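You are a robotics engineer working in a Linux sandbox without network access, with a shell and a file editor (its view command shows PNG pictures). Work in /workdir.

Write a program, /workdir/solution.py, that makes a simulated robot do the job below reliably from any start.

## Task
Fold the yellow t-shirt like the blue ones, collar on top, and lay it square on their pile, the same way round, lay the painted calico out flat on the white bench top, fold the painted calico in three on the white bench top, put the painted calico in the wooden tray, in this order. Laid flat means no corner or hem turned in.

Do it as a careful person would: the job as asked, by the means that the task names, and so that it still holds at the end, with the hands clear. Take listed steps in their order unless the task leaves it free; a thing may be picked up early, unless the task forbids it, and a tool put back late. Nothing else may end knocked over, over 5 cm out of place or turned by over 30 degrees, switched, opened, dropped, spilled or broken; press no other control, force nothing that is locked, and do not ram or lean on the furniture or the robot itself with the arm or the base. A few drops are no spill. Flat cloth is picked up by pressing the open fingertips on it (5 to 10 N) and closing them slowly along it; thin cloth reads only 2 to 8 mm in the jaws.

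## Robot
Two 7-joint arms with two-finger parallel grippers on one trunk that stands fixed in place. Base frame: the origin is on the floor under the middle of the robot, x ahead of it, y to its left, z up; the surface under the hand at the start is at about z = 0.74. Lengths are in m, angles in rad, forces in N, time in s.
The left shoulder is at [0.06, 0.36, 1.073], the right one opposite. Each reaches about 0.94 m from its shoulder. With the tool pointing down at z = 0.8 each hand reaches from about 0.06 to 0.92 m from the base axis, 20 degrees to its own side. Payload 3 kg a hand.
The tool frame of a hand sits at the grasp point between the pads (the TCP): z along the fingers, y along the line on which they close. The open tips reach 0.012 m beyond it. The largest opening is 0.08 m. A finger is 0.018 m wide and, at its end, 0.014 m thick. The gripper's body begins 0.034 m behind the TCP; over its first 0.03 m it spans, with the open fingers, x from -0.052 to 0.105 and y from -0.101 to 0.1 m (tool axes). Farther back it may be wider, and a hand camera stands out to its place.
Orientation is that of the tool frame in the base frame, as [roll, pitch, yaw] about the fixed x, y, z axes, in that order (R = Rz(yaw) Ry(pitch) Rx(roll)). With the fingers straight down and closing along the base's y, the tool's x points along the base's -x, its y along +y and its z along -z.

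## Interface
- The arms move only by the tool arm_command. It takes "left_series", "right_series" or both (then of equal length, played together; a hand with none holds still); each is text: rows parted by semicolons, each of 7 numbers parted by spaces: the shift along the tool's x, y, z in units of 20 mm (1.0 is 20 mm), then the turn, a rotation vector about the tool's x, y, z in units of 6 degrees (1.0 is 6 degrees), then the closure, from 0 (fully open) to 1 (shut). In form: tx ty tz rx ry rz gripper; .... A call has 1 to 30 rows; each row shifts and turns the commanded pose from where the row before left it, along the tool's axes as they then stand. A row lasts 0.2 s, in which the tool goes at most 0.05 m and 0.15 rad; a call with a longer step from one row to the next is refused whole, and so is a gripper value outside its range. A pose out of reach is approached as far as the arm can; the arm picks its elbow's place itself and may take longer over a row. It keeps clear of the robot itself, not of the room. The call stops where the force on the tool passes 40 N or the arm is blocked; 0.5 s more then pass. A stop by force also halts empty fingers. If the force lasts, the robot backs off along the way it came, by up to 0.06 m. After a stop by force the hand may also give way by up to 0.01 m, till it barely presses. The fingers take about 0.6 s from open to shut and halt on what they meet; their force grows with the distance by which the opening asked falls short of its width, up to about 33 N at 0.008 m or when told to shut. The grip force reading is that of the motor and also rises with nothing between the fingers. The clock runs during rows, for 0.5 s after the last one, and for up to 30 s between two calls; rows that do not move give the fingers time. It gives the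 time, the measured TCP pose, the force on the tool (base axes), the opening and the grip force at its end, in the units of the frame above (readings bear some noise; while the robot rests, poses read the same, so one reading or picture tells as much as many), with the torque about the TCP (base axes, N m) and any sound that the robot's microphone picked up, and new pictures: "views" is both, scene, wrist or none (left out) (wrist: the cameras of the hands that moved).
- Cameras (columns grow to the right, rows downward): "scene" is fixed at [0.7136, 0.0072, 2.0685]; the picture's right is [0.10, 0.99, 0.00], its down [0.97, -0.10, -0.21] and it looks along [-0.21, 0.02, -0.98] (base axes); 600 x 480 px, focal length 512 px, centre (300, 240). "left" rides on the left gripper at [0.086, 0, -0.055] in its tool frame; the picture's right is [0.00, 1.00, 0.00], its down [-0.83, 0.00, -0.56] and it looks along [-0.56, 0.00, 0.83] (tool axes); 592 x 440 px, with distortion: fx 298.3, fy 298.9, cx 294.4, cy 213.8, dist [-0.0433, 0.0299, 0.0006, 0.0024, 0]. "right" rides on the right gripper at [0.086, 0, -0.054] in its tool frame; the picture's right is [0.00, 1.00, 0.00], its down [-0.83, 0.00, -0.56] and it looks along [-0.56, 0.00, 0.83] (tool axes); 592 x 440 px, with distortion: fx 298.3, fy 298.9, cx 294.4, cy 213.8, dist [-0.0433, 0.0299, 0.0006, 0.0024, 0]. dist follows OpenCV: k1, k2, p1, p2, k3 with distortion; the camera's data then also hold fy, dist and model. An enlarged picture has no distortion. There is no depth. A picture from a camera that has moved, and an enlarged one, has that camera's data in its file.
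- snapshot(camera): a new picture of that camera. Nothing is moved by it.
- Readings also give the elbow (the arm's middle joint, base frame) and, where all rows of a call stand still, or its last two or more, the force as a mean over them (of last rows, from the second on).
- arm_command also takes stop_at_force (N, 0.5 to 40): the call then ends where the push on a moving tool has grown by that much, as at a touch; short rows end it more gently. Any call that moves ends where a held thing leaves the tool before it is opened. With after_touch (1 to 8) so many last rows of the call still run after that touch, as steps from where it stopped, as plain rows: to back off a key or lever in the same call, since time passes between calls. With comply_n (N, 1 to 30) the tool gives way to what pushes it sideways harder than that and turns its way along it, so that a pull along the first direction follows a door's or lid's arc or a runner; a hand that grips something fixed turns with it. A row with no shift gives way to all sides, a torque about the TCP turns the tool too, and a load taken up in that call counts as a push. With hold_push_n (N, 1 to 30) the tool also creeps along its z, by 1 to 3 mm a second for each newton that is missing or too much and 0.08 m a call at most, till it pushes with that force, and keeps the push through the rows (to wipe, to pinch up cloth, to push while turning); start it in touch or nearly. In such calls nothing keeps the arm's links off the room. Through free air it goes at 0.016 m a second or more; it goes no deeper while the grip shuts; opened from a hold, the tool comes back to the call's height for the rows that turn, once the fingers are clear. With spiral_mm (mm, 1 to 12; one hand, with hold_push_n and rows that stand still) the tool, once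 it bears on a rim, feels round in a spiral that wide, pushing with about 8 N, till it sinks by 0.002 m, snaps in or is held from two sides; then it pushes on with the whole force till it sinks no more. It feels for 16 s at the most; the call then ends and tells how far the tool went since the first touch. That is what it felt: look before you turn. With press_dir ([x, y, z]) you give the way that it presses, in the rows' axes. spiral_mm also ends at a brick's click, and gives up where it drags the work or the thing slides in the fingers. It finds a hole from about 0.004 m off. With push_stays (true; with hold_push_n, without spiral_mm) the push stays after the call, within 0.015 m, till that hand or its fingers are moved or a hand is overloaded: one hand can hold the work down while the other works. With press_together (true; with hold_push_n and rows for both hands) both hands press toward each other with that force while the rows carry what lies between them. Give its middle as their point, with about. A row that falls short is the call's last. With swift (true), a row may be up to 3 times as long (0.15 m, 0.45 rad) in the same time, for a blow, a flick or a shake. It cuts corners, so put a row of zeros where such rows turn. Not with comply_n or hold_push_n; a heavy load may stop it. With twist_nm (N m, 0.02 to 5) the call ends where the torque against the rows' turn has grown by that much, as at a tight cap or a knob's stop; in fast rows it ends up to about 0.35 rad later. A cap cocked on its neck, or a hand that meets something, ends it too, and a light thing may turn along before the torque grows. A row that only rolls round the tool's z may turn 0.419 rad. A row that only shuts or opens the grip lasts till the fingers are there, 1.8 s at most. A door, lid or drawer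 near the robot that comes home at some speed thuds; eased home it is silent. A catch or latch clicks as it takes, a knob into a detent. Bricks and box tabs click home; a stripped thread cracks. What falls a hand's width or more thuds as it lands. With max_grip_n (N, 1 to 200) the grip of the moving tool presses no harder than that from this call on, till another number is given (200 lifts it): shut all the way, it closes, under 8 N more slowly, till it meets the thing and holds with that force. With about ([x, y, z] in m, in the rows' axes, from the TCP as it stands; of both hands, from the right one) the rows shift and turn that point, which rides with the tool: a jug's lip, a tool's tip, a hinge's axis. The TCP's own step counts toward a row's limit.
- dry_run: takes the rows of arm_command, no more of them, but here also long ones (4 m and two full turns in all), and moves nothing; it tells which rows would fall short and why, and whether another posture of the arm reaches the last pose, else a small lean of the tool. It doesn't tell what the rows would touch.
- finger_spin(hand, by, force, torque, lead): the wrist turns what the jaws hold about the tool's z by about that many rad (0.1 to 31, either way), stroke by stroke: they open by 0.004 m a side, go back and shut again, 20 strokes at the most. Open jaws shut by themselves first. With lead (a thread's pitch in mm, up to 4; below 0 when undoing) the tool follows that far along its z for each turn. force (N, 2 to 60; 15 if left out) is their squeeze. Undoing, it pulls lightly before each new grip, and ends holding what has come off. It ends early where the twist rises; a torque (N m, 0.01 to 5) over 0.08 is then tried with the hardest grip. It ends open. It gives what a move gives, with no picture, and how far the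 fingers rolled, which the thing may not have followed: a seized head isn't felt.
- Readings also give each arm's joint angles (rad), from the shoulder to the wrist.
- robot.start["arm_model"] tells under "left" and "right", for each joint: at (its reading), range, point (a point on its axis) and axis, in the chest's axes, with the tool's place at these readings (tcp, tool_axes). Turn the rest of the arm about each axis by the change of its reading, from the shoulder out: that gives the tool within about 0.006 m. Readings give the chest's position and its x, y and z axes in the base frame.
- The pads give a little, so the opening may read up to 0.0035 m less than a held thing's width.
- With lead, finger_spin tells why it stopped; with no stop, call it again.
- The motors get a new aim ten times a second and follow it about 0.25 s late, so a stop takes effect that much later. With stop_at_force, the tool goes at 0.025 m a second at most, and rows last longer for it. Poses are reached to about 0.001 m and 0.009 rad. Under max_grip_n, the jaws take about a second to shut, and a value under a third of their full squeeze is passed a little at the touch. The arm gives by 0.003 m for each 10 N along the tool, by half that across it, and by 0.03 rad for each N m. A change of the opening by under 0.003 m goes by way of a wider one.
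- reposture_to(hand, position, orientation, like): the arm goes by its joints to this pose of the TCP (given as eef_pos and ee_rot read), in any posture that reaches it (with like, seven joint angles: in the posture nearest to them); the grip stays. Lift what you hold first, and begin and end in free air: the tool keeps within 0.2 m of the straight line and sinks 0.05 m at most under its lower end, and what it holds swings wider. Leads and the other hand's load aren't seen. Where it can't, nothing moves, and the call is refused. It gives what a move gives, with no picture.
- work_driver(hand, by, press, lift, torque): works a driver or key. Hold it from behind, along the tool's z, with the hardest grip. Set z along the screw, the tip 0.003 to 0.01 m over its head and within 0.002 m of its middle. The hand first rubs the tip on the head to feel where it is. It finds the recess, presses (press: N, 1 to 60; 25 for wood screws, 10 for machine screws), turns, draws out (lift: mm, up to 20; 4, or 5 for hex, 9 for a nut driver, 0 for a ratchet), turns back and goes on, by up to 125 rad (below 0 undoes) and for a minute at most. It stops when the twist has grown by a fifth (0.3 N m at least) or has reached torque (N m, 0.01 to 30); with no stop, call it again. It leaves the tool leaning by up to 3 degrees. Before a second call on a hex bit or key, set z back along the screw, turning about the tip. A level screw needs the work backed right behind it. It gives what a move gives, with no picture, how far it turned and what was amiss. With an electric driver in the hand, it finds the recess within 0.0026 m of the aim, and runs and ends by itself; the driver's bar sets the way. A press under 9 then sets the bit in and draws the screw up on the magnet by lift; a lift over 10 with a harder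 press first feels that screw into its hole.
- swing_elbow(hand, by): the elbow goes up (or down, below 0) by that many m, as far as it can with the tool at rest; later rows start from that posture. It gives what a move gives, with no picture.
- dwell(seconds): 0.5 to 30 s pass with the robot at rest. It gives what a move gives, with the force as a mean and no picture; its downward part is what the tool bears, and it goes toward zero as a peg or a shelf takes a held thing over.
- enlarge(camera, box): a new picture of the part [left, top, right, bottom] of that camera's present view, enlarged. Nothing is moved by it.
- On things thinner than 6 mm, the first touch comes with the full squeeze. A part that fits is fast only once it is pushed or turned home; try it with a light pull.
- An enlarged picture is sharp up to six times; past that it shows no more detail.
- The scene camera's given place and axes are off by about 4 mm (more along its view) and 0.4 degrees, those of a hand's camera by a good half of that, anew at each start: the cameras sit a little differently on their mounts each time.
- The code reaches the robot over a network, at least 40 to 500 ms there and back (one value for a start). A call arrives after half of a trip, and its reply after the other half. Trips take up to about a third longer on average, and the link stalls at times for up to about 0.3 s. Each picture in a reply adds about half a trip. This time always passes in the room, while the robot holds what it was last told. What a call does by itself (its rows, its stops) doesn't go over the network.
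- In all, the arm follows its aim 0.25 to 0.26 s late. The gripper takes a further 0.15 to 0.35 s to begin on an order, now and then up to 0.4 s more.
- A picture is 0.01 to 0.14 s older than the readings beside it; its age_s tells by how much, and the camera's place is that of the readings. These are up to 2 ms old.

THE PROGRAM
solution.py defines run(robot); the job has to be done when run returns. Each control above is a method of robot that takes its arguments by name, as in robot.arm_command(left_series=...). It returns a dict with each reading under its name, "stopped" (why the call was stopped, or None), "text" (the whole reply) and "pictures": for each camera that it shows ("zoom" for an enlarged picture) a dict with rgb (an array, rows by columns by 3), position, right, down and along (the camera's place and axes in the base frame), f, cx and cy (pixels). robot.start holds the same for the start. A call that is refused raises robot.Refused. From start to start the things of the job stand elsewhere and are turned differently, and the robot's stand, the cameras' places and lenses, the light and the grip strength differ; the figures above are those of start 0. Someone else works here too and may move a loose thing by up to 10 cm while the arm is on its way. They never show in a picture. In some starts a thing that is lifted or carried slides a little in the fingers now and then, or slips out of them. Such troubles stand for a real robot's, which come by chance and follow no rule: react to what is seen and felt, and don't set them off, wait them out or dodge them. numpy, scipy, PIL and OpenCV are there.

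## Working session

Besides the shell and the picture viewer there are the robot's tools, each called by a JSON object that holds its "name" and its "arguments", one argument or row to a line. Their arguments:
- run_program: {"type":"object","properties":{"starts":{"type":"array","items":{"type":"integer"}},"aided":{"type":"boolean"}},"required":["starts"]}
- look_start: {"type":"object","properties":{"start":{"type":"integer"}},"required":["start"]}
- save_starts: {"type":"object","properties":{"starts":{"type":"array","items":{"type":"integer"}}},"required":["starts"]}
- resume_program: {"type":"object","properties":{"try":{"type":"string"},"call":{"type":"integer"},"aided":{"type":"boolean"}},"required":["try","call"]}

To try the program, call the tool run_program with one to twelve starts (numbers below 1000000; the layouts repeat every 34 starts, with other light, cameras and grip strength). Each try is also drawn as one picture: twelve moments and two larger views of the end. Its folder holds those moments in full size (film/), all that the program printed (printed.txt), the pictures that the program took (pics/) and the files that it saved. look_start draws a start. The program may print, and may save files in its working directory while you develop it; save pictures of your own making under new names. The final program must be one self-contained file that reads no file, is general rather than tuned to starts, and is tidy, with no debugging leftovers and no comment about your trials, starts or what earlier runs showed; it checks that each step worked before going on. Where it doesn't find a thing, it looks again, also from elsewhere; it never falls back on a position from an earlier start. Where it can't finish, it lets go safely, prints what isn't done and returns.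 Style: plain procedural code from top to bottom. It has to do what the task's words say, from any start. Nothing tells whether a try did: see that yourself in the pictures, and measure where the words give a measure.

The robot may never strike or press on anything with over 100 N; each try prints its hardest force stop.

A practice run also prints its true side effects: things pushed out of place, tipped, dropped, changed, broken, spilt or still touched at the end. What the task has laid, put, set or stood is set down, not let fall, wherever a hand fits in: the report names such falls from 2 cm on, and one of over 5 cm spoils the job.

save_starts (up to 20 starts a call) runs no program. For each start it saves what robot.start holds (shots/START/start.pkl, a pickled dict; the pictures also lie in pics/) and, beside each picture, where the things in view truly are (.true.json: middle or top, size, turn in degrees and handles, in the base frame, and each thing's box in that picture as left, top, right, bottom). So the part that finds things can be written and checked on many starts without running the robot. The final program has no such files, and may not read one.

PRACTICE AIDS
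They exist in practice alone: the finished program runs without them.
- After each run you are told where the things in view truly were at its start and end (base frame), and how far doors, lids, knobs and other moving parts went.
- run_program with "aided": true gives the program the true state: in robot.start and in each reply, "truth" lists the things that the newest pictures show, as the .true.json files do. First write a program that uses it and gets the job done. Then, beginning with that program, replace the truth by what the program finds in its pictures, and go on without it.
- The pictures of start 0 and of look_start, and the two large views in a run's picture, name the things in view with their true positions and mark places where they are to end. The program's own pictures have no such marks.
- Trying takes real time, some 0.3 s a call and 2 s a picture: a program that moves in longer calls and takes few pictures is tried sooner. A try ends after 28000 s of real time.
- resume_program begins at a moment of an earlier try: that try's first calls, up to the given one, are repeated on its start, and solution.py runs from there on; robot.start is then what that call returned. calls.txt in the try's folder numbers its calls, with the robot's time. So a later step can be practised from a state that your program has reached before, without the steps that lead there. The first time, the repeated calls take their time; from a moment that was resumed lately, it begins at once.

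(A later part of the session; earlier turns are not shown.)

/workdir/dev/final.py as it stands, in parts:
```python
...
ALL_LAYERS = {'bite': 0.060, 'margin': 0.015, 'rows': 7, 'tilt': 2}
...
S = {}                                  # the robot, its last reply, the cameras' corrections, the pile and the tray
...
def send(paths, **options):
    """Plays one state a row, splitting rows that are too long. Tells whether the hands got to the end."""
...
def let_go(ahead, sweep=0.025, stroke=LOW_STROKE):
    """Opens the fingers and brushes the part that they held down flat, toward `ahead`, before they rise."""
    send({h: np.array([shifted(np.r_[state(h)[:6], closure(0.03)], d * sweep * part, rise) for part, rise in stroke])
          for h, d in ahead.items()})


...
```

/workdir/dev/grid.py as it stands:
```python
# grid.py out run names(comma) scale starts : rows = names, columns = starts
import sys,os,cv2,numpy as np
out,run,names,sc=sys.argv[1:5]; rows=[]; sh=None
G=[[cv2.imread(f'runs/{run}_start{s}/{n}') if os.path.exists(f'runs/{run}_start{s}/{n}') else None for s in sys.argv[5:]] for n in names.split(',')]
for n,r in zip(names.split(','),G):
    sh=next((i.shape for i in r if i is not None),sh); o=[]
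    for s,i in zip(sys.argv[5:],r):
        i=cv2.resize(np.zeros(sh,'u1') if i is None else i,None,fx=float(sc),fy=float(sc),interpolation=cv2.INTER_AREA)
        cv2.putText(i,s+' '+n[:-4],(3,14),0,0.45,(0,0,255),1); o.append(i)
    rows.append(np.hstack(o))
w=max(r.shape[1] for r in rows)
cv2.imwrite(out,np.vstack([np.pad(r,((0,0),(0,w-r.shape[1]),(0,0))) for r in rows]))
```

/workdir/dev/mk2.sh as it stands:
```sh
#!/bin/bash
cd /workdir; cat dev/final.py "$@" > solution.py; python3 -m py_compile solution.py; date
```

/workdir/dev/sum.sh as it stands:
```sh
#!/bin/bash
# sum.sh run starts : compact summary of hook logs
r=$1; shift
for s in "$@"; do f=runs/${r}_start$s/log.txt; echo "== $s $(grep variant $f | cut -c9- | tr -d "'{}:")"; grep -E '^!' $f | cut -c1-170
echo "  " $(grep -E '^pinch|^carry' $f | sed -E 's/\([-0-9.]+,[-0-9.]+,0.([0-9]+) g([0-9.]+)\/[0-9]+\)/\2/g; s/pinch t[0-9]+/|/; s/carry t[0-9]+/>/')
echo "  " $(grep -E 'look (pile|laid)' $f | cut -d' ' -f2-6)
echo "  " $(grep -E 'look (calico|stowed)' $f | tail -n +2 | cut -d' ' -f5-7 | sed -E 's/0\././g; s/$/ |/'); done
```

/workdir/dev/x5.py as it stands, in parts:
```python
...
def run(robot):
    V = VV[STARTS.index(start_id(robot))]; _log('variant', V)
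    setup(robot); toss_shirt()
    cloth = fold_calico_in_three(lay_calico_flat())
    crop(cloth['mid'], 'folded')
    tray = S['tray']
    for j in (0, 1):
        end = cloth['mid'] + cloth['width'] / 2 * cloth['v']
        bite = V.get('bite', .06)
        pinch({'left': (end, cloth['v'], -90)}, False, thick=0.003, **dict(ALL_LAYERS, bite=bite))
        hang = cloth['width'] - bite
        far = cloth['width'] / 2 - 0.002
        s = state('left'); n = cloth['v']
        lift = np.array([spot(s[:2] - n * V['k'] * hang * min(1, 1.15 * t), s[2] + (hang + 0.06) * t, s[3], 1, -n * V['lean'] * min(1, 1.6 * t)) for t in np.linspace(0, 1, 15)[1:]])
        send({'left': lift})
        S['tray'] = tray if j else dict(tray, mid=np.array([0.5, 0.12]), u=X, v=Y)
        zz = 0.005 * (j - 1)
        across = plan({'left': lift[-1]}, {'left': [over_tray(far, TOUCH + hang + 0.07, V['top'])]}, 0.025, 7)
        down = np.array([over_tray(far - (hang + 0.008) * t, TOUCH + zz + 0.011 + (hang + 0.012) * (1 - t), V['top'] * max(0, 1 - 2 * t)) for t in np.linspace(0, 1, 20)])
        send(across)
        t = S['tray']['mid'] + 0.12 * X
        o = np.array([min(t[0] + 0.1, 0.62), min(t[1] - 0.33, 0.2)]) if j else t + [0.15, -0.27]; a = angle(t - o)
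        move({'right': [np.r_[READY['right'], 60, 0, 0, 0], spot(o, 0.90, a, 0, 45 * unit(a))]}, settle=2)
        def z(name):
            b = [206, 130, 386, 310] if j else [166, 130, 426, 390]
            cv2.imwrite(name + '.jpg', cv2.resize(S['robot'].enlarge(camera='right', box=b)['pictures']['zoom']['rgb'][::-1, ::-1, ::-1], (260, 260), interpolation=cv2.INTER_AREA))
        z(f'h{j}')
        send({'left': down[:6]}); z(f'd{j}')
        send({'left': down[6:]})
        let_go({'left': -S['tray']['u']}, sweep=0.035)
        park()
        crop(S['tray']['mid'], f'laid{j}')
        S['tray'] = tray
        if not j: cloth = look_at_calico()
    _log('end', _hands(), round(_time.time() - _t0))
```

{"name": "run_program", "arguments": {
  "starts": [4,5,6,8,11,18,0,32,20,22,27,33]
}}

```text
start 4: the program ran to its end; ended at 208 s after 89 calls; force stops 0; side effects: none; picture: runs/027_start4/film.png
truly, at the start (base frame, m): yellow t-shirt middle [0.512, 0.134, 0.742]; painted calico middle [0.712, -0.326, 0.741]; white bench top top [0.597, 0.1, 0.74], turned -90.0 degrees; calico tray top [0.467, 0.525, 0.745], turned 0.0 degrees; folded blue t-shirt middle [0.404, -0.272, 0.771], turned -86.0 degrees; folded blue t-shirt middle [0.404, -0.267, 0.75], turned -89.0 degrees; wooden tray middle [0.467, 0.525, 0.752], turned 0.0 degrees
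truly, at the end (base frame, m): yellow t-shirt middle [0.826, 0.547, 0.767]; painted calico middle [0.459, 0.51, 0.751]; white bench top top [0.597, 0.1, 0.74], turned -90.0 degrees; calico tray top [0.467, 0.525, 0.745], turned 0.0 degrees

start 5: the program ran to its end; ended at 210 s after 89 calls; force stops 0; side effects: none; picture: runs/027_start5/film.png
truly, at the start (base frame, m): yellow t-shirt middle [0.516, 0.088, 0.742]; painted calico middle [0.699, -0.347, 0.741]; white bench top top [0.597, 0.05, 0.74], turned -90.0 degrees; calico tray top [0.467, 0.475, 0.745], turned 0.0 degrees; folded blue t-shirt middle [0.405, -0.328, 0.771], turned -88.0 degrees; folded blue t-shirt middle [0.404, -0.324, 0.75], turned -91.0 degrees; wooden tray middle [0.467, 0.475, 0.752], turned 0.0 degrees
truly, at the end (base frame, m): yellow t-shirt middle [0.826, 0.525, 0.769]; painted calico middle [0.464, 0.477, 0.751]; white bench top top [0.597, 0.05, 0.74], turned -90.0 degrees; calico tray top [0.467, 0.475, 0.745], turned 0.0 degrees

start 6: the program ran to its end; ended at 213 s after 90 calls; force stops 0; side effects: none; picture: runs/027_start6/film.png
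truly, at the start (base frame, m): yellow t-shirt middle [0.478, 0.12, 0.742]; painted calico middle [0.686, -0.32, 0.741]; white bench top top [0.547, 0.1, 0.74], turned -90.0 degrees; calico tray top [0.425, 0.549, 0.745], turned -165.0 degrees; folded blue t-shirt middle [0.353, -0.278, 0.771], turned -92.0 degrees; folded blue t-shirt middle [0.352, -0.277, 0.75], turned -95.0 degrees
truly, at the end (base frame, m): yellow t-shirt middle [0.825, 0.575, 0.769]; painted calico middle [0.42, 0.538, 0.751]; white bench top top [0.547, 0.1, 0.74], turned -90.0 degrees; calico tray top [0.425, 0.549, 0.745], turned -165.0 degrees

start 8: the program ran to its end; ended at 258 s after 90 calls; force stops 0; side effects: none; picture: runs/027_start8/film.png
truly, at the start (base frame, m): yellow t-shirt middle [0.588, 0.147, 0.742]; painted calico middle [0.767, -0.295, 0.741]; white bench top top [0.647, 0.1, 0.74], turned -90.0 degrees; calico tray top [0.517, 0.525, 0.745], turned 0.0 degrees; folded blue t-shirt middle [0.46, -0.263, 0.771], turned -86.0 degrees; folded blue t-shirt middle [0.461, -0.258, 0.75], turned -89.0 degrees
truly, at the end (base frame, m): yellow t-shirt middle [0.825, 0.556, 0.767]; painted calico middle [0.501, 0.505, 0.754]; white bench top top [0.647, 0.1, 0.74], turned -90.0 degrees; calico tray top [0.515, 0.525, 0.745], turned 0.0 degrees

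start 11: the program ran to its end; ended at 236 s after 89 calls; force stops 0; side effects: none; picture: runs/027_start11/film.png
truly, at the start (base frame, m): yellow t-shirt middle [0.566, 0.044, 0.742]; painted calico middle [0.754, -0.382, 0.741]; white bench top top [0.647, 0.0, 0.74], turned -90.0 degrees; calico tray top [0.517, 0.425, 0.745], turned 0.0 degrees; folded blue t-shirt middle [0.449, -0.383, 0.771], turned -90.0 degrees; folded blue t-shirt middle [0.448, -0.381, 0.75], turned -93.0 degrees
truly, at the end (base frame, m): yellow t-shirt middle [0.829, 0.46, 0.769]; painted calico middle [0.507, 0.418, 0.751]; white bench top top [0.647, 0.0, 0.74], turned -90.0 degrees; calico tray top [0.517, 0.425, 0.745], turned 0.0 degrees

start 18: the program ran to its end; ended at 205 s after 90 calls; force stops 0; side effects: none; picture: runs/027_start18/film.png
truly, at the start (base frame, m): yellow t-shirt middle [0.458, 0.136, 0.742]; painted calico middle [0.694, -0.327, 0.741]; white bench top top [0.547, 0.1, 0.74], turned -90.0 degrees; calico tray top [0.417, 0.525, 0.745], turned 0.0 degrees; folded blue t-shirt middle [0.357, -0.261, 0.771], turned -89.0 degrees; folded blue t-shirt middle [0.356, -0.258, 0.75], turned -91.0 degrees; wooden tray middle [0.417, 0.525, 0.752], turned 0.0 degrees
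truly, at the end (base frame, m): yellow t-shirt middle [0.82, 0.554, 0.771]; painted calico middle [0.406, 0.51, 0.75]; white bench top top [0.547, 0.1, 0.74], turned -90.0 degrees; calico tray top [0.417, 0.525, 0.745], turned 0.0 degrees

start 0: the program ran to its end; ended at 231 s after 91 calls; force stops 0; side effects: none; picture: runs/027_start0/film.png
truly, at the start (base frame, m): yellow t-shirt middle [0.478, 0.02, 0.742]; painted calico middle [0.676, -0.444, 0.741]; white bench top top [0.547, 0.0, 0.74], turned -90.0 degrees; calico tray top [0.384, 0.477, 0.745], turned -3.0 degrees; folded blue t-shirt middle [0.354, -0.372, 0.771], turned -93.0 degrees; folded blue t-shirt middle [0.353, -0.371, 0.75], turned -95.0 degrees
truly, at the end (base frame, m): yellow t-shirt middle [0.824, 0.518, 0.769]; painted calico middle [0.371, 0.474, 0.75]; white bench top top [0.547, 0.0, 0.74], turned -90.0 degrees; calico tray top [0.384, 0.477, 0.745], turned -3.0 degrees

start 32: the program ran to its end; ended at 233 s after 89 calls; force stops 0; side effects: none; picture: runs/027_start32/film.png
truly, at the start (base frame, m): yellow t-shirt middle [0.562, 0.145, 0.742]; painted calico middle [0.753, -0.316, 0.741]; white bench top top [0.647, 0.1, 0.74], turned -90.0 degrees; calico tray top [0.517, 0.525, 0.745], turned 0.0 degrees; folded blue t-shirt middle [0.459, -0.234, 0.771], turned -91.0 degrees; folded blue t-shirt middle [0.457, -0.233, 0.75], turned -94.0 degrees; wooden tray middle [0.517, 0.525, 0.752], turned 0.0 degrees
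truly, at the end (base frame, m): yellow t-shirt middle [0.825, 0.555, 0.766]; painted calico middle [0.524, 0.519, 0.752]; white bench top top [0.647, 0.1, 0.74], turned -90.0 degrees; calico tray top [0.515, 0.525, 0.745], turned 0.0 degrees

start 20: the program ran to its end; ended at 216 s after 90 calls; force stops 0; side effects: none; picture: runs/027_start20/film.png
truly, at the start (base frame, m): yellow t-shirt middle [0.443, 0.133, 0.742]; painted calico middle [0.65, -0.325, 0.741]; white bench top top [0.547, 0.1, 0.74], turned -90.0 degrees; calico tray top [0.417, 0.525, 0.745], turned 0.0 degrees; folded blue t-shirt middle [0.353, -0.249, 0.771], turned -85.0 degrees; folded blue t-shirt middle [0.354, -0.243, 0.75], turned -88.0 degrees; wooden tray middle [0.417, 0.525, 0.752], turned 0.0 degrees
truly, at the end (base frame, m): yellow t-shirt middle [0.814, 0.555, 0.768]; painted calico middle [0.413, 0.52, 0.75]; white bench top top [0.547, 0.1, 0.74], turned -90.0 degrees; calico tray top [0.417, 0.525, 0.745], turned 0.0 degrees

start 22: the program ran to its end; ended at 223 s after 90 calls; force stops 0; side effects: none; picture: runs/027_start22/film.png
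truly, at the start (base frame, m): yellow t-shirt middle [0.581, 0.032, 0.742]; painted calico middle [0.702, -0.435, 0.741]; white bench top top [0.597, 0.0, 0.74], turned -90.0 degrees; calico tray top [0.467, 0.425, 0.745], turned 0.0 degrees; folded blue t-shirt middle [0.401, -0.366, 0.771], turned -92.0 degrees; folded blue t-shirt middle [0.4, -0.365, 0.75], turned -95.0 degrees; wooden tray middle [0.467, 0.425, 0.752], turned 0.0 degrees
truly, at the end (base frame, m): yellow t-shirt middle [0.816, 0.447, 0.766]; painted calico middle [0.471, 0.43, 0.751]; white bench top top [0.597, 0.0, 0.74], turned -90.0 degrees; calico tray top [0.467, 0.425, 0.745], turned 0.0 degrees

start 27: the program ran to its end; ended at 207 s after 89 calls; force stops 0; side effects: none; picture: runs/027_start27/film.png
truly, at the start (base frame, m): yellow t-shirt middle [0.521, 0.085, 0.742]; painted calico middle [0.716, -0.336, 0.741]; white bench top top [0.597, 0.05, 0.74], turned -90.0 degrees; calico tray top [0.467, 0.475, 0.745], turned 0.0 degrees; folded blue t-shirt middle [0.405, -0.313, 0.771], turned -89.0 degrees; folded blue t-shirt middle [0.403, -0.31, 0.75], turned -91.0 degrees; wooden tray middle [0.467, 0.475, 0.752], turned 0.0 degrees
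truly, at the end (base frame, m): yellow t-shirt middle [0.824, 0.513, 0.766]; painted calico middle [0.462, 0.47, 0.751]; white bench top top [0.597, 0.05, 0.74], turned -90.0 degrees; calico tray top [0.467, 0.475, 0.745], turned 0.0 degrees

start 33: the program ran to its end; ended at 243 s after 90 calls; force stops 0; side effects: none; picture: runs/027_start33/film.png
truly, at the start (base frame, m): yellow t-shirt middle [0.561, 0.131, 0.742]; painted calico middle [0.766, -0.333, 0.741]; white bench top top [0.647, 0.1, 0.74], turned -90.0 degrees; calico tray top [0.517, 0.525, 0.745], turned 0.0 degrees; folded blue t-shirt middle [0.455, -0.263, 0.771], turned -89.0 degrees; folded blue t-shirt middle [0.453, -0.26, 0.75], turned -91.0 degrees; wooden tray middle [0.517, 0.525, 0.752], turned 0.0 degrees
truly, at the end (base frame, m): yellow t-shirt middle [0.815, 0.557, 0.765]; painted calico middle [0.514, 0.516, 0.753]; white bench top top [0.647, 0.1, 0.74], turned -90.0 degrees; calico tray top [0.517, 0.525, 0.745], turned 0.0 degrees
```

```bash
cd /workdir; S="4 11 20 5 18 22 6 0 27 8 32 33"; python3 dev/grid.py v1.png 027 h0.jpg,d0.jpg,laid0.png,h1.jpg,d1.jpg,laid1.png 0.6 $S; bash dev/sum.sh 027 $S | grep -E '^==|^!|\|  ?l' | cut -c1-150
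```

```text
== 4 k 1.1, lean 0, top 0
   | l3.3 | l2.0 r2.6 > l2.0 r2.6 | l2.6 r2.4 > l2.6 r2.4 | l8.6 | l6.5
== 11 k 1.1, lean 0, top 0
   | l3.6 | l6.3 r2.4 > l2.8 r2.4 | l2.2 r5.9 > l2.2 r2.7 | l8.5 | l5.7
== 20 k 1.1, lean 0, top 0
   | l7.0 | l2.5 r2.3 > l2.5 r2.3 | l2.2 r2.6 > l2.2 r2.6 | l6.8 | l8.1
== 5 k 1.5, lean -30, top 0
!REACH left  (row 12: the arm is stretched; short by 0.015 m and 0.0 rad)
!SEND None t142 l(0.683,0.062,0.9763 g7.5/15)
!REACH left  (row 13: the arm is stretched; short by 0.01 m and 0.0 rad)
!SEND None t185 l(0.693,0.099,0.9803 g5.0/20)
   | l3.6 | l6.1 r2.6 > l2.7 r2.6 | l2.7 r2.8 > l2.7 r2.8 | l10.6 | l5.5
== 18 k 1.5, lean -30, top 0
!REACH left  (row 14: the arm is stretched; short by 0.02 m and 0.0 rad)
!SEND None t143 l(0.699,0.124,1.0079 g6.8/14)
!REACH left  (row 13: the arm is stretched; short by 0.014 m and 0.0 rad)
!SEND None t180 l(0.698,0.109,0.9850 g5.5/27)
   | l5.7 | l2.7 r2.5 > l2.7 r2.5 | l2.3 r2.5 > l2.3 r2.5 | l7.5 | l6.1
== 22 k 1.5, lean -30, top 0
!REACH left  (row 12: the arm is stretched; short by 0.033 m and 0.0 rad)
!SEND None t156 l(0.674,0.035,0.9678 g7.9/16)
   | l4.4 | l3.6 r2.7 > l3.0 r2.7 | l2.4 r2.5 > l2.4 r2.4 | l9.7 | l5.5
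== 6 k 1.1, lean -40, top -20
   | l3.2 | l6.2 r2.4 > l2.4 r2.4 | l2.2 r2.6 > l2.2 r2.6 | l8.4 | l5.4
== 0 k 1.1, lean -40, top -20
!REACH left  (row 12: the arm is stretched; short by 0.017 m and 0.0 rad)
!SEND None t163 l(0.608,-0.002,0.9747 g6.4/9)
   | l6.7 | l2.7 r2.5 > l2.7 r2.5 | l2.2 r2.6 > l2.2 r2.5 | l7.0 | l5.2
== 27 k 1.1, lean -40, top -20
   | l4.6 | l2.7 r2.5 > l2.7 r2.5 | l2.6 r6.9 > l2.6 r2.8 | l7.8 | l6.2
== 8 k 0.7, lean 0, top 0, bite 0.042
   | l5.0 | l2.8 r2.3 > l2.8 r2.3 | l5.6 r2.4 > l2.3 r2.4 | l7.9 | l3.4
== 32 k 0.7, lean 0, top 0, bite 0.042
   | l6.0 | l2.5 r2.4 > l2.5 r2.4 | l2.7 r4.3 > l2.7 r2.6 | l8.4 | l12.2
== 33 k 0.7, lean 0, top 0, bite 0.042
   | l4.3 | l2.2 r2.4 > l2.2 r2.4 | l2.4 r2.6 > l2.4 r2.6 | l11.4 | l5.9
```

View /workdir/v1.png

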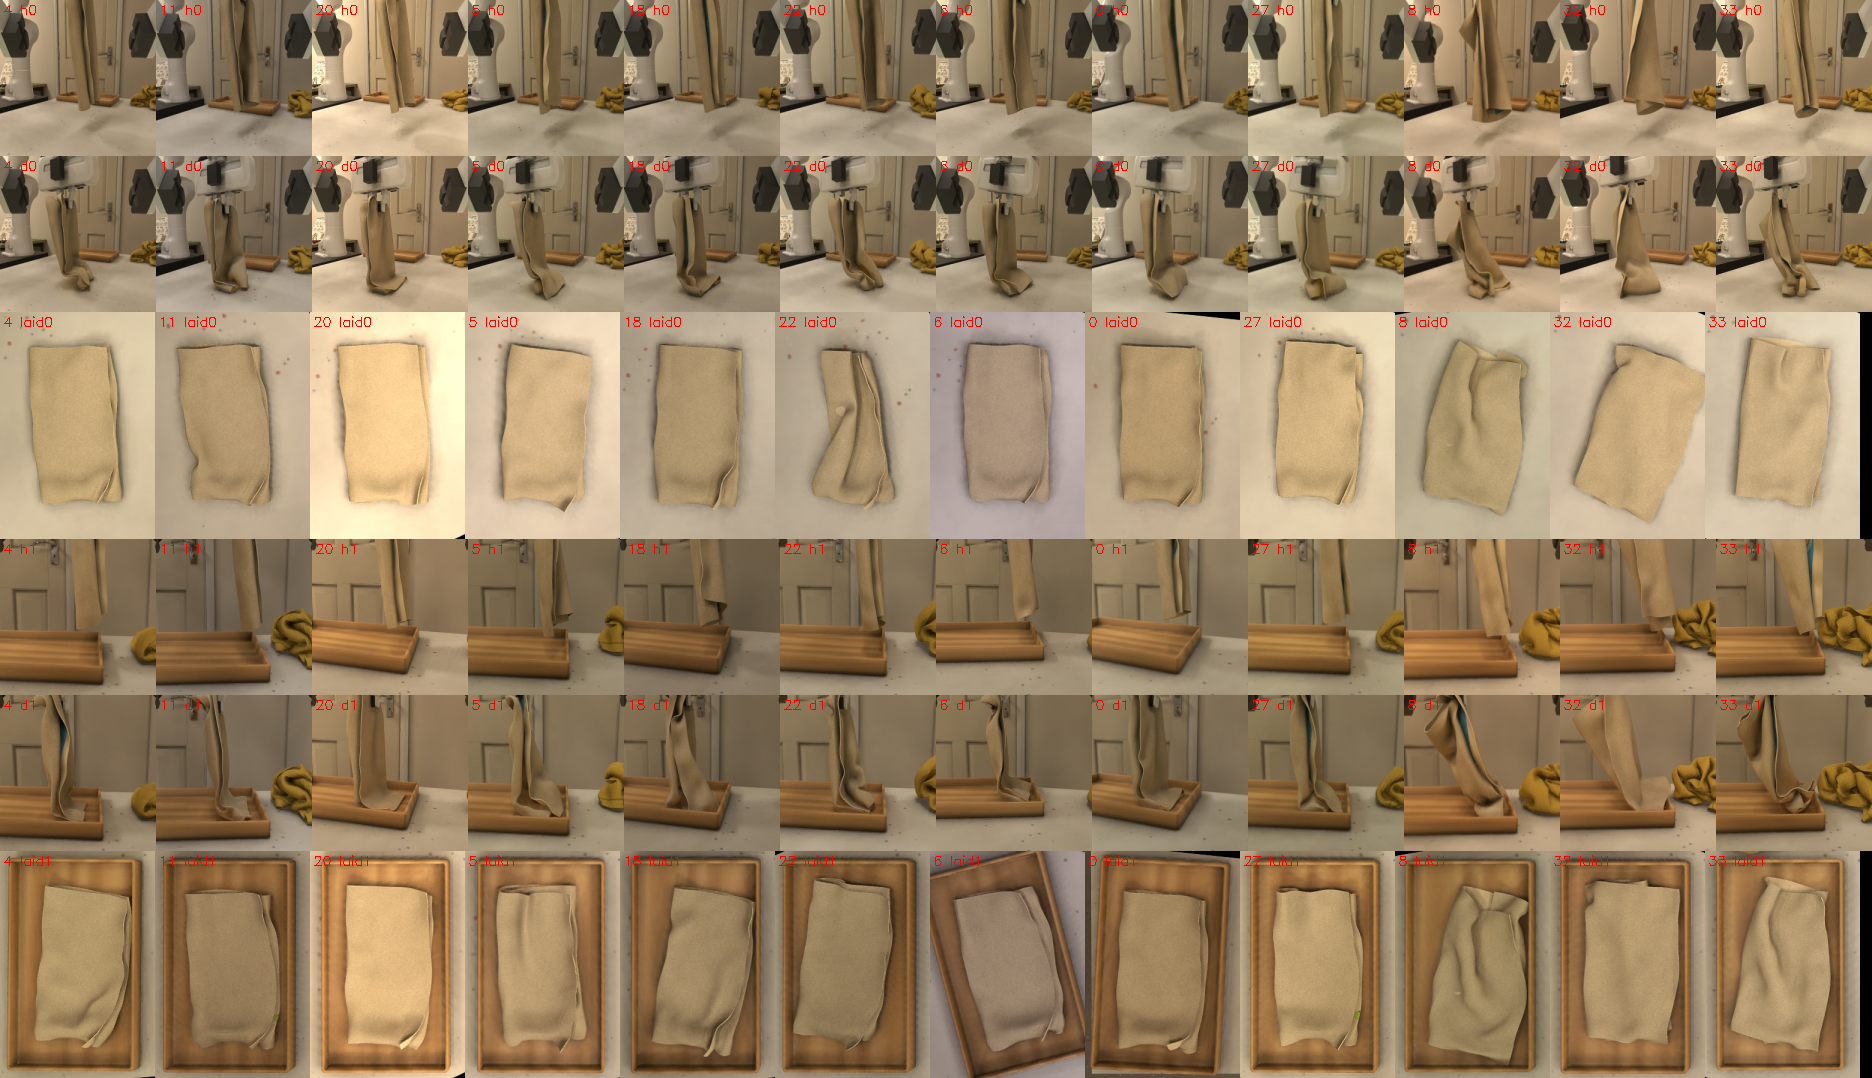

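```bash
cd /workdir
python3 - <<'E'
p='/workdir/dev/x5.py'; s=open(p).read()
a=s.index('VV = '); b=s.index('\n',a)
s=s[:a]+"VV = [dict(k=1.1, lean=-20, top=0), dict(k=1.1, lean=-20, top=35), dict(k=1.1, lean=-20, top=0, bite=.068, margin=.012), dict(k=1.05, lean=-30, top=-15)] * 3"+s[b:]
s=s.replace("**dict(ALL_LAYERS, bite=bite)","**dict(ALL_LAYERS, bite=bite, margin=V.get('margin', .015))")
a=s.index("        t = S['tray']['mid'] + 0.12"); b=s.index("        let_go({'left': -S")
s=s[:a]+"        send({'left': down})\n"+s[b:]
s=s.replace("for j in (0, 1):","for i, j in enumerate((0, 0, 1)):").replace("f'laid{j}'","f'laid{i}'")
open(p,'w').write(s)
E
bash dev/mk2.sh dev/hook.py dev/_ids.py dev/x_common.py dev/x5.py
```

```text
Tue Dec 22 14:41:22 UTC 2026
```

{"name": "run_program", "arguments": {
  "starts": [4,5,6,8,11,18,0,32,20,22,27,33]
}}

```text
start 4: the program ran to its end; ended at 231 s after 94 calls; force stops 0; side effects: none; picture: runs/028_start4/film.png
truly, at the start (base frame, m): yellow t-shirt middle [0.512, 0.134, 0.742]; painted calico middle [0.712, -0.326, 0.741]; white bench top top [0.597, 0.1, 0.74], turned -90.0 degrees; calico tray top [0.467, 0.525, 0.745], turned 0.0 degrees; folded blue t-shirt middle [0.404, -0.272, 0.771], turned -86.0 degrees; folded blue t-shirt middle [0.404, -0.267, 0.75], turned -89.0 degrees; wooden tray middle [0.467, 0.525, 0.752], turned 0.0 degrees
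truly, at the end (base frame, m): yellow t-shirt middle [0.825, 0.563, 0.766]; painted calico middle [0.459, 0.514, 0.752]; white bench top top [0.597, 0.1, 0.74], turned -90.0 degrees; calico tray top [0.467, 0.525, 0.745], turned 0.0 degrees

start 5: the program ran to its end; ended at 236 s after 94 calls; force stops 0; side effects: none; picture: runs/028_start5/film.png
truly, at the start (base frame, m): yellow t-shirt middle [0.516, 0.088, 0.742]; painted calico middle [0.699, -0.347, 0.741]; white bench top top [0.597, 0.05, 0.74], turned -90.0 degrees; calico tray top [0.467, 0.475, 0.745], turned 0.0 degrees; folded blue t-shirt middle [0.405, -0.328, 0.771], turned -88.0 degrees; folded blue t-shirt middle [0.404, -0.324, 0.75], turned -91.0 degrees; wooden tray middle [0.467, 0.475, 0.752], turned 0.0 degrees
truly, at the end (base frame, m): yellow t-shirt middle [0.825, 0.499, 0.766]; painted calico middle [0.438, 0.476, 0.752]; white bench top top [0.597, 0.05, 0.74], turned -90.0 degrees; calico tray top [0.467, 0.475, 0.745], turned 0.0 degrees

start 6: the program ran to its end; ended at 248 s after 95 calls; force stops 0; side effects: none; picture: runs/028_start6/film.png
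truly, at the start (base frame, m): yellow t-shirt middle [0.478, 0.12, 0.742]; painted calico middle [0.686, -0.32, 0.741]; white bench top top [0.547, 0.1, 0.74], turned -90.0 degrees; calico tray top [0.425, 0.549, 0.745], turned -165.0 degrees; folded blue t-shirt middle [0.353, -0.278, 0.771], turned -92.0 degrees; folded blue t-shirt middle [0.352, -0.277, 0.75], turned -95.0 degrees
truly, at the end (base frame, m): yellow t-shirt middle [0.818, 0.584, 0.765]; painted calico middle [0.422, 0.544, 0.751]; white bench top top [0.547, 0.1, 0.74], turned -90.0 degrees; calico tray top [0.425, 0.549, 0.745], turned -165.0 degrees

start 8: the program ran to its end; ended at 268 s after 95 calls; force stops 0; side effects: none; picture: runs/028_start8/film.png
truly, at the start (base frame, m): yellow t-shirt middle [0.588, 0.147, 0.742]; painted calico middle [0.767, -0.295, 0.741]; white bench top top [0.647, 0.1, 0.74], turned -90.0 degrees; calico tray top [0.517, 0.525, 0.745], turned 0.0 degrees; folded blue t-shirt middle [0.46, -0.263, 0.771], turned -86.0 degrees; folded blue t-shirt middle [0.461, -0.258, 0.75], turned -89.0 degrees
truly, at the end (base frame, m): yellow t-shirt middle [0.824, 0.552, 0.765]; painted calico middle [0.501, 0.519, 0.751]; white bench top top [0.647, 0.1, 0.74], turned -90.0 degrees; calico tray top [0.517, 0.525, 0.745], turned 0.0 degrees

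start 11: the program ran to its end; ended at 247 s after 94 calls; force stops 0; side effects: none; picture: runs/028_start11/film.png
truly, at the start (base frame, m): yellow t-shirt middle [0.566, 0.044, 0.742]; painted calico middle [0.754, -0.382, 0.741]; white bench top top [0.647, 0.0, 0.74], turned -90.0 degrees; calico tray top [0.517, 0.425, 0.745], turned 0.0 degrees; folded blue t-shirt middle [0.449, -0.383, 0.771], turned -90.0 degrees; folded blue t-shirt middle [0.448, -0.381, 0.75], turned -93.0 degrees
truly, at the end (base frame, m): yellow t-shirt middle [0.82, 0.463, 0.768]; painted calico middle [0.51, 0.424, 0.751]; white bench top top [0.647, 0.0, 0.74], turned -90.0 degrees; calico tray top [0.517, 0.425, 0.745], turned 0.0 degrees

start 18: the program ran to its end; ended at 231 s after 95 calls; force stops 0; side effects: none; picture: runs/028_start18/film.png
truly, at the start (base frame, m): yellow t-shirt middle [0.458, 0.136, 0.742]; painted calico middle [0.694, -0.327, 0.741]; white bench top top [0.547, 0.1, 0.74], turned -90.0 degrees; calico tray top [0.417, 0.525, 0.745], turned 0.0 degrees; folded blue t-shirt middle [0.357, -0.261, 0.771], turned -89.0 degrees; folded blue t-shirt middle [0.356, -0.258, 0.75], turned -91.0 degrees; wooden tray middle [0.417, 0.525, 0.752], turned 0.0 degrees
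truly, at the end (base frame, m): yellow t-shirt middle [0.823, 0.562, 0.769]; painted calico middle [0.402, 0.512, 0.751]; white bench top top [0.547, 0.1, 0.74], turned -90.0 degrees; calico tray top [0.417, 0.525, 0.745], turned 0.0 degrees

start 0: the program ran to its end; ended at 259 s after 96 calls; force stops 0; side effects: none; picture: runs/028_start0/film.png
truly, at the start (base frame, m): yellow t-shirt middle [0.478, 0.02, 0.742]; painted calico middle [0.676, -0.444, 0.741]; white bench top top [0.547, 0.0, 0.74], turned -90.0 degrees; calico tray top [0.384, 0.477, 0.745], turned -3.0 degrees; folded blue t-shirt middle [0.354, -0.372, 0.771], turned -93.0 degrees; folded blue t-shirt middle [0.353, -0.371, 0.75], turned -95.0 degrees
truly, at the end (base frame, m): yellow t-shirt middle [0.827, 0.527, 0.769]; painted calico middle [0.355, 0.479, 0.753]; white bench top top [0.547, 0.0, 0.74], turned -90.0 degrees; calico tray top [0.384, 0.477, 0.745], turned -3.0 degrees

start 32: the program ran to its end; ended at 236 s after 94 calls; force stops 0; side effects: none; picture: runs/028_start32/film.png
truly, at the start (base frame, m): yellow t-shirt middle [0.562, 0.145, 0.742]; painted calico middle [0.753, -0.316, 0.741]; white bench top top [0.647, 0.1, 0.74], turned -90.0 degrees; calico tray top [0.517, 0.525, 0.745], turned 0.0 degrees; folded blue t-shirt middle [0.459, -0.234, 0.771], turned -91.0 degrees; folded blue t-shirt middle [0.457, -0.233, 0.75], turned -94.0 degrees; wooden tray middle [0.517, 0.525, 0.752], turned 0.0 degrees
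truly, at the end (base frame, m): yellow t-shirt middle [0.824, 0.552, 0.765]; painted calico middle [0.517, 0.518, 0.752]; white bench top top [0.647, 0.1, 0.74], turned -90.0 degrees; calico tray top [0.517, 0.525, 0.745], turned 0.0 degrees

start 20: the program ran to its end; ended at 247 s after 95 calls; force stops 0; side effects: none; picture: runs/028_start20/film.png
truly, at the start (base frame, m): yellow t-shirt middle [0.443, 0.133, 0.742]; painted calico middle [0.65, -0.325, 0.741]; white bench top top [0.547, 0.1, 0.74], turned -90.0 degrees; calico tray top [0.417, 0.525, 0.745], turned 0.0 degrees; folded blue t-shirt middle [0.353, -0.249, 0.771], turned -85.0 degrees; folded blue t-shirt middle [0.354, -0.243, 0.75], turned -88.0 degrees; wooden tray middle [0.417, 0.525, 0.752], turned 0.0 degrees
truly, at the end (base frame, m): yellow t-shirt middle [0.817, 0.559, 0.77]; painted calico middle [0.398, 0.523, 0.752]; white bench top top [0.547, 0.1, 0.74], turned -90.0 degrees; calico tray top [0.417, 0.525, 0.745], turned 0.0 degrees

start 22: the program ran to its end; ended at 240 s after 95 calls; force stops 0; side effects: none; picture: runs/028_start22/film.png
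truly, at the start (base frame, m): yellow t-shirt middle [0.581, 0.032, 0.742]; painted calico middle [0.702, -0.435, 0.741]; white bench top top [0.597, 0.0, 0.74], turned -90.0 degrees; calico tray top [0.467, 0.425, 0.745], turned 0.0 degrees; folded blue t-shirt middle [0.401, -0.366, 0.771], turned -92.0 degrees; folded blue t-shirt middle [0.4, -0.365, 0.75], turned -95.0 degrees; wooden tray middle [0.467, 0.425, 0.752], turned 0.0 degrees
truly, at the end (base frame, m): yellow t-shirt middle [0.823, 0.461, 0.769]; painted calico middle [0.449, 0.423, 0.751]; white bench top top [0.597, 0.0, 0.74], turned -90.0 degrees; calico tray top [0.467, 0.425, 0.745], turned 0.0 degrees

start 27: the program ran to its end; ended at 258 s after 94 calls; force stops 0; side effects: none; picture: runs/028_start27/film.png
truly, at the start (base frame, m): yellow t-shirt middle [0.521, 0.085, 0.742]; painted calico middle [0.716, -0.336, 0.741]; white bench top top [0.597, 0.05, 0.74], turned -90.0 degrees; calico tray top [0.467, 0.475, 0.745], turned 0.0 degrees; folded blue t-shirt middle [0.405, -0.313, 0.771], turned -89.0 degrees; folded blue t-shirt middle [0.403, -0.31, 0.75], turned -91.0 degrees; wooden tray middle [0.467, 0.475, 0.752], turned 0.0 degrees
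truly, at the end (base frame, m): yellow t-shirt middle [0.822, 0.515, 0.769]; painted calico middle [0.466, 0.47, 0.754]; white bench top top [0.597, 0.05, 0.74], turned -90.0 degrees; calico tray top [0.467, 0.475, 0.745], turned 0.0 degrees

start 33: the program ran to its end; ended at 268 s after 95 calls; force stops 0; side effects: none; picture: runs/028_start33/film.png
truly, at the start (base frame, m): yellow t-shirt middle [0.561, 0.131, 0.742]; painted calico middle [0.766, -0.333, 0.741]; white bench top top [0.647, 0.1, 0.74], turned -90.0 degrees; calico tray top [0.517, 0.525, 0.745], turned 0.0 degrees; folded blue t-shirt middle [0.455, -0.263, 0.771], turned -89.0 degrees; folded blue t-shirt middle [0.453, -0.26, 0.75], turned -91.0 degrees; wooden tray middle [0.517, 0.525, 0.752], turned 0.0 degrees
truly, at the end (base frame, m): yellow t-shirt middle [0.82, 0.547, 0.767]; painted calico middle [0.506, 0.513, 0.752]; white bench top top [0.647, 0.1, 0.74], turned -90.0 degrees; calico tray top [0.517, 0.525, 0.745], turned 0.0 degrees
```

```bash
cd /workdir; S="4 11 20 5 18 22 6 0 27 8 32 33"; python3 dev/grid.py v1.png 028 folded.png,laid0.png,laid1.png,laid2.png 0.6 $S; bash dev/sum.sh 028 $S | grep -E '^==|^!|\|  ?l' | cut -c1-150
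```

```text
== 4 k 1.1, lean -20, top 0
   | l3.9 | l2.3 r2.6 > l2.3 r2.6 | l2.5 r2.4 > l2.5 r2.4 | l8.3 | l5.5 | l5.2
== 11 k 1.1, lean -20, top 0
   | l5.3 | l2.4 r2.4 > l2.4 r2.4 | l2.3 r2.6 > l2.3 r2.6 | l7.9 | l6.7 | l6.2
== 20 k 1.1, lean -20, top 0
   | l3.7 | l2.2 r2.3 > l2.2 r2.3 | l3.0 r2.4 > l3.0 r2.6 | l5.2 | l10.2 | l6.3
== 5 k 1.1, lean -20, top 35
   | l7.2 | l6.6 r2.6 > l2.7 r2.6 | l2.4 r2.8 > l2.4 r2.7 | l7.1 | l5.8 | l6.9
== 18 k 1.1, lean -20, top 35
   | l6.0 | l2.8 r2.4 > l2.8 r2.4 | l2.4 r2.6 > l2.4 r2.6 | l8.1 | l5.6 | l7.4
== 22 k 1.1, lean -20, top 35
   | l3.2 | l2.8 r2.2 > l2.3 r2.2 | l2.5 r5.8 > l2.5 r2.7 | l9.8 | l5.0 | l5.4
== 6 k 1.1, lean -20, top 0, bite 0.068, margin 0.012
   | l7.0 | l8.4 r2.4 > l2.6 r2.4 | l2.4 r2.3 > l2.4 r2.3 | l4.8 | l6.2 | l6.3
== 0 k 1.1, lean -20, top 0, bite 0.068, margin 0.012
   | l6.9 | l2.5 r2.3 > l2.5 r2.3 | l2.4 r2.3 > l2.4 r2.3 | l8.3 | l7.4 | l7.1
== 27 k 1.1, lean -20, top 0, bite 0.068, margin 0.012
   | l4.0 | l2.7 r2.5 > l2.7 r2.5 | l2.6 r6.6 > l2.6 r2.5 | l10.3 | l7.0 | l6.2
== 8 k 1.05, lean -30, top -15
   | l3.2 | l2.5 r2.4 > l2.5 r2.4 | l2.2 r2.6 > l2.2 r2.6 | l7.9 | l4.8 | l6.6
== 32 k 1.05, lean -30, top -15
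   | l3.3 | l2.5 r2.6 > l2.5 r2.6 | l2.5 r2.4 > l2.5 r2.4 | l4.9 | l4.6 | l7.0
== 33 k 1.05, lean -30, top -15
   | l4.2 | l5.8 r2.6 > l2.4 r2.6 | l2.3 r2.4 > l2.3 r2.4 | l8.2 | l11.0 | l7.5
```

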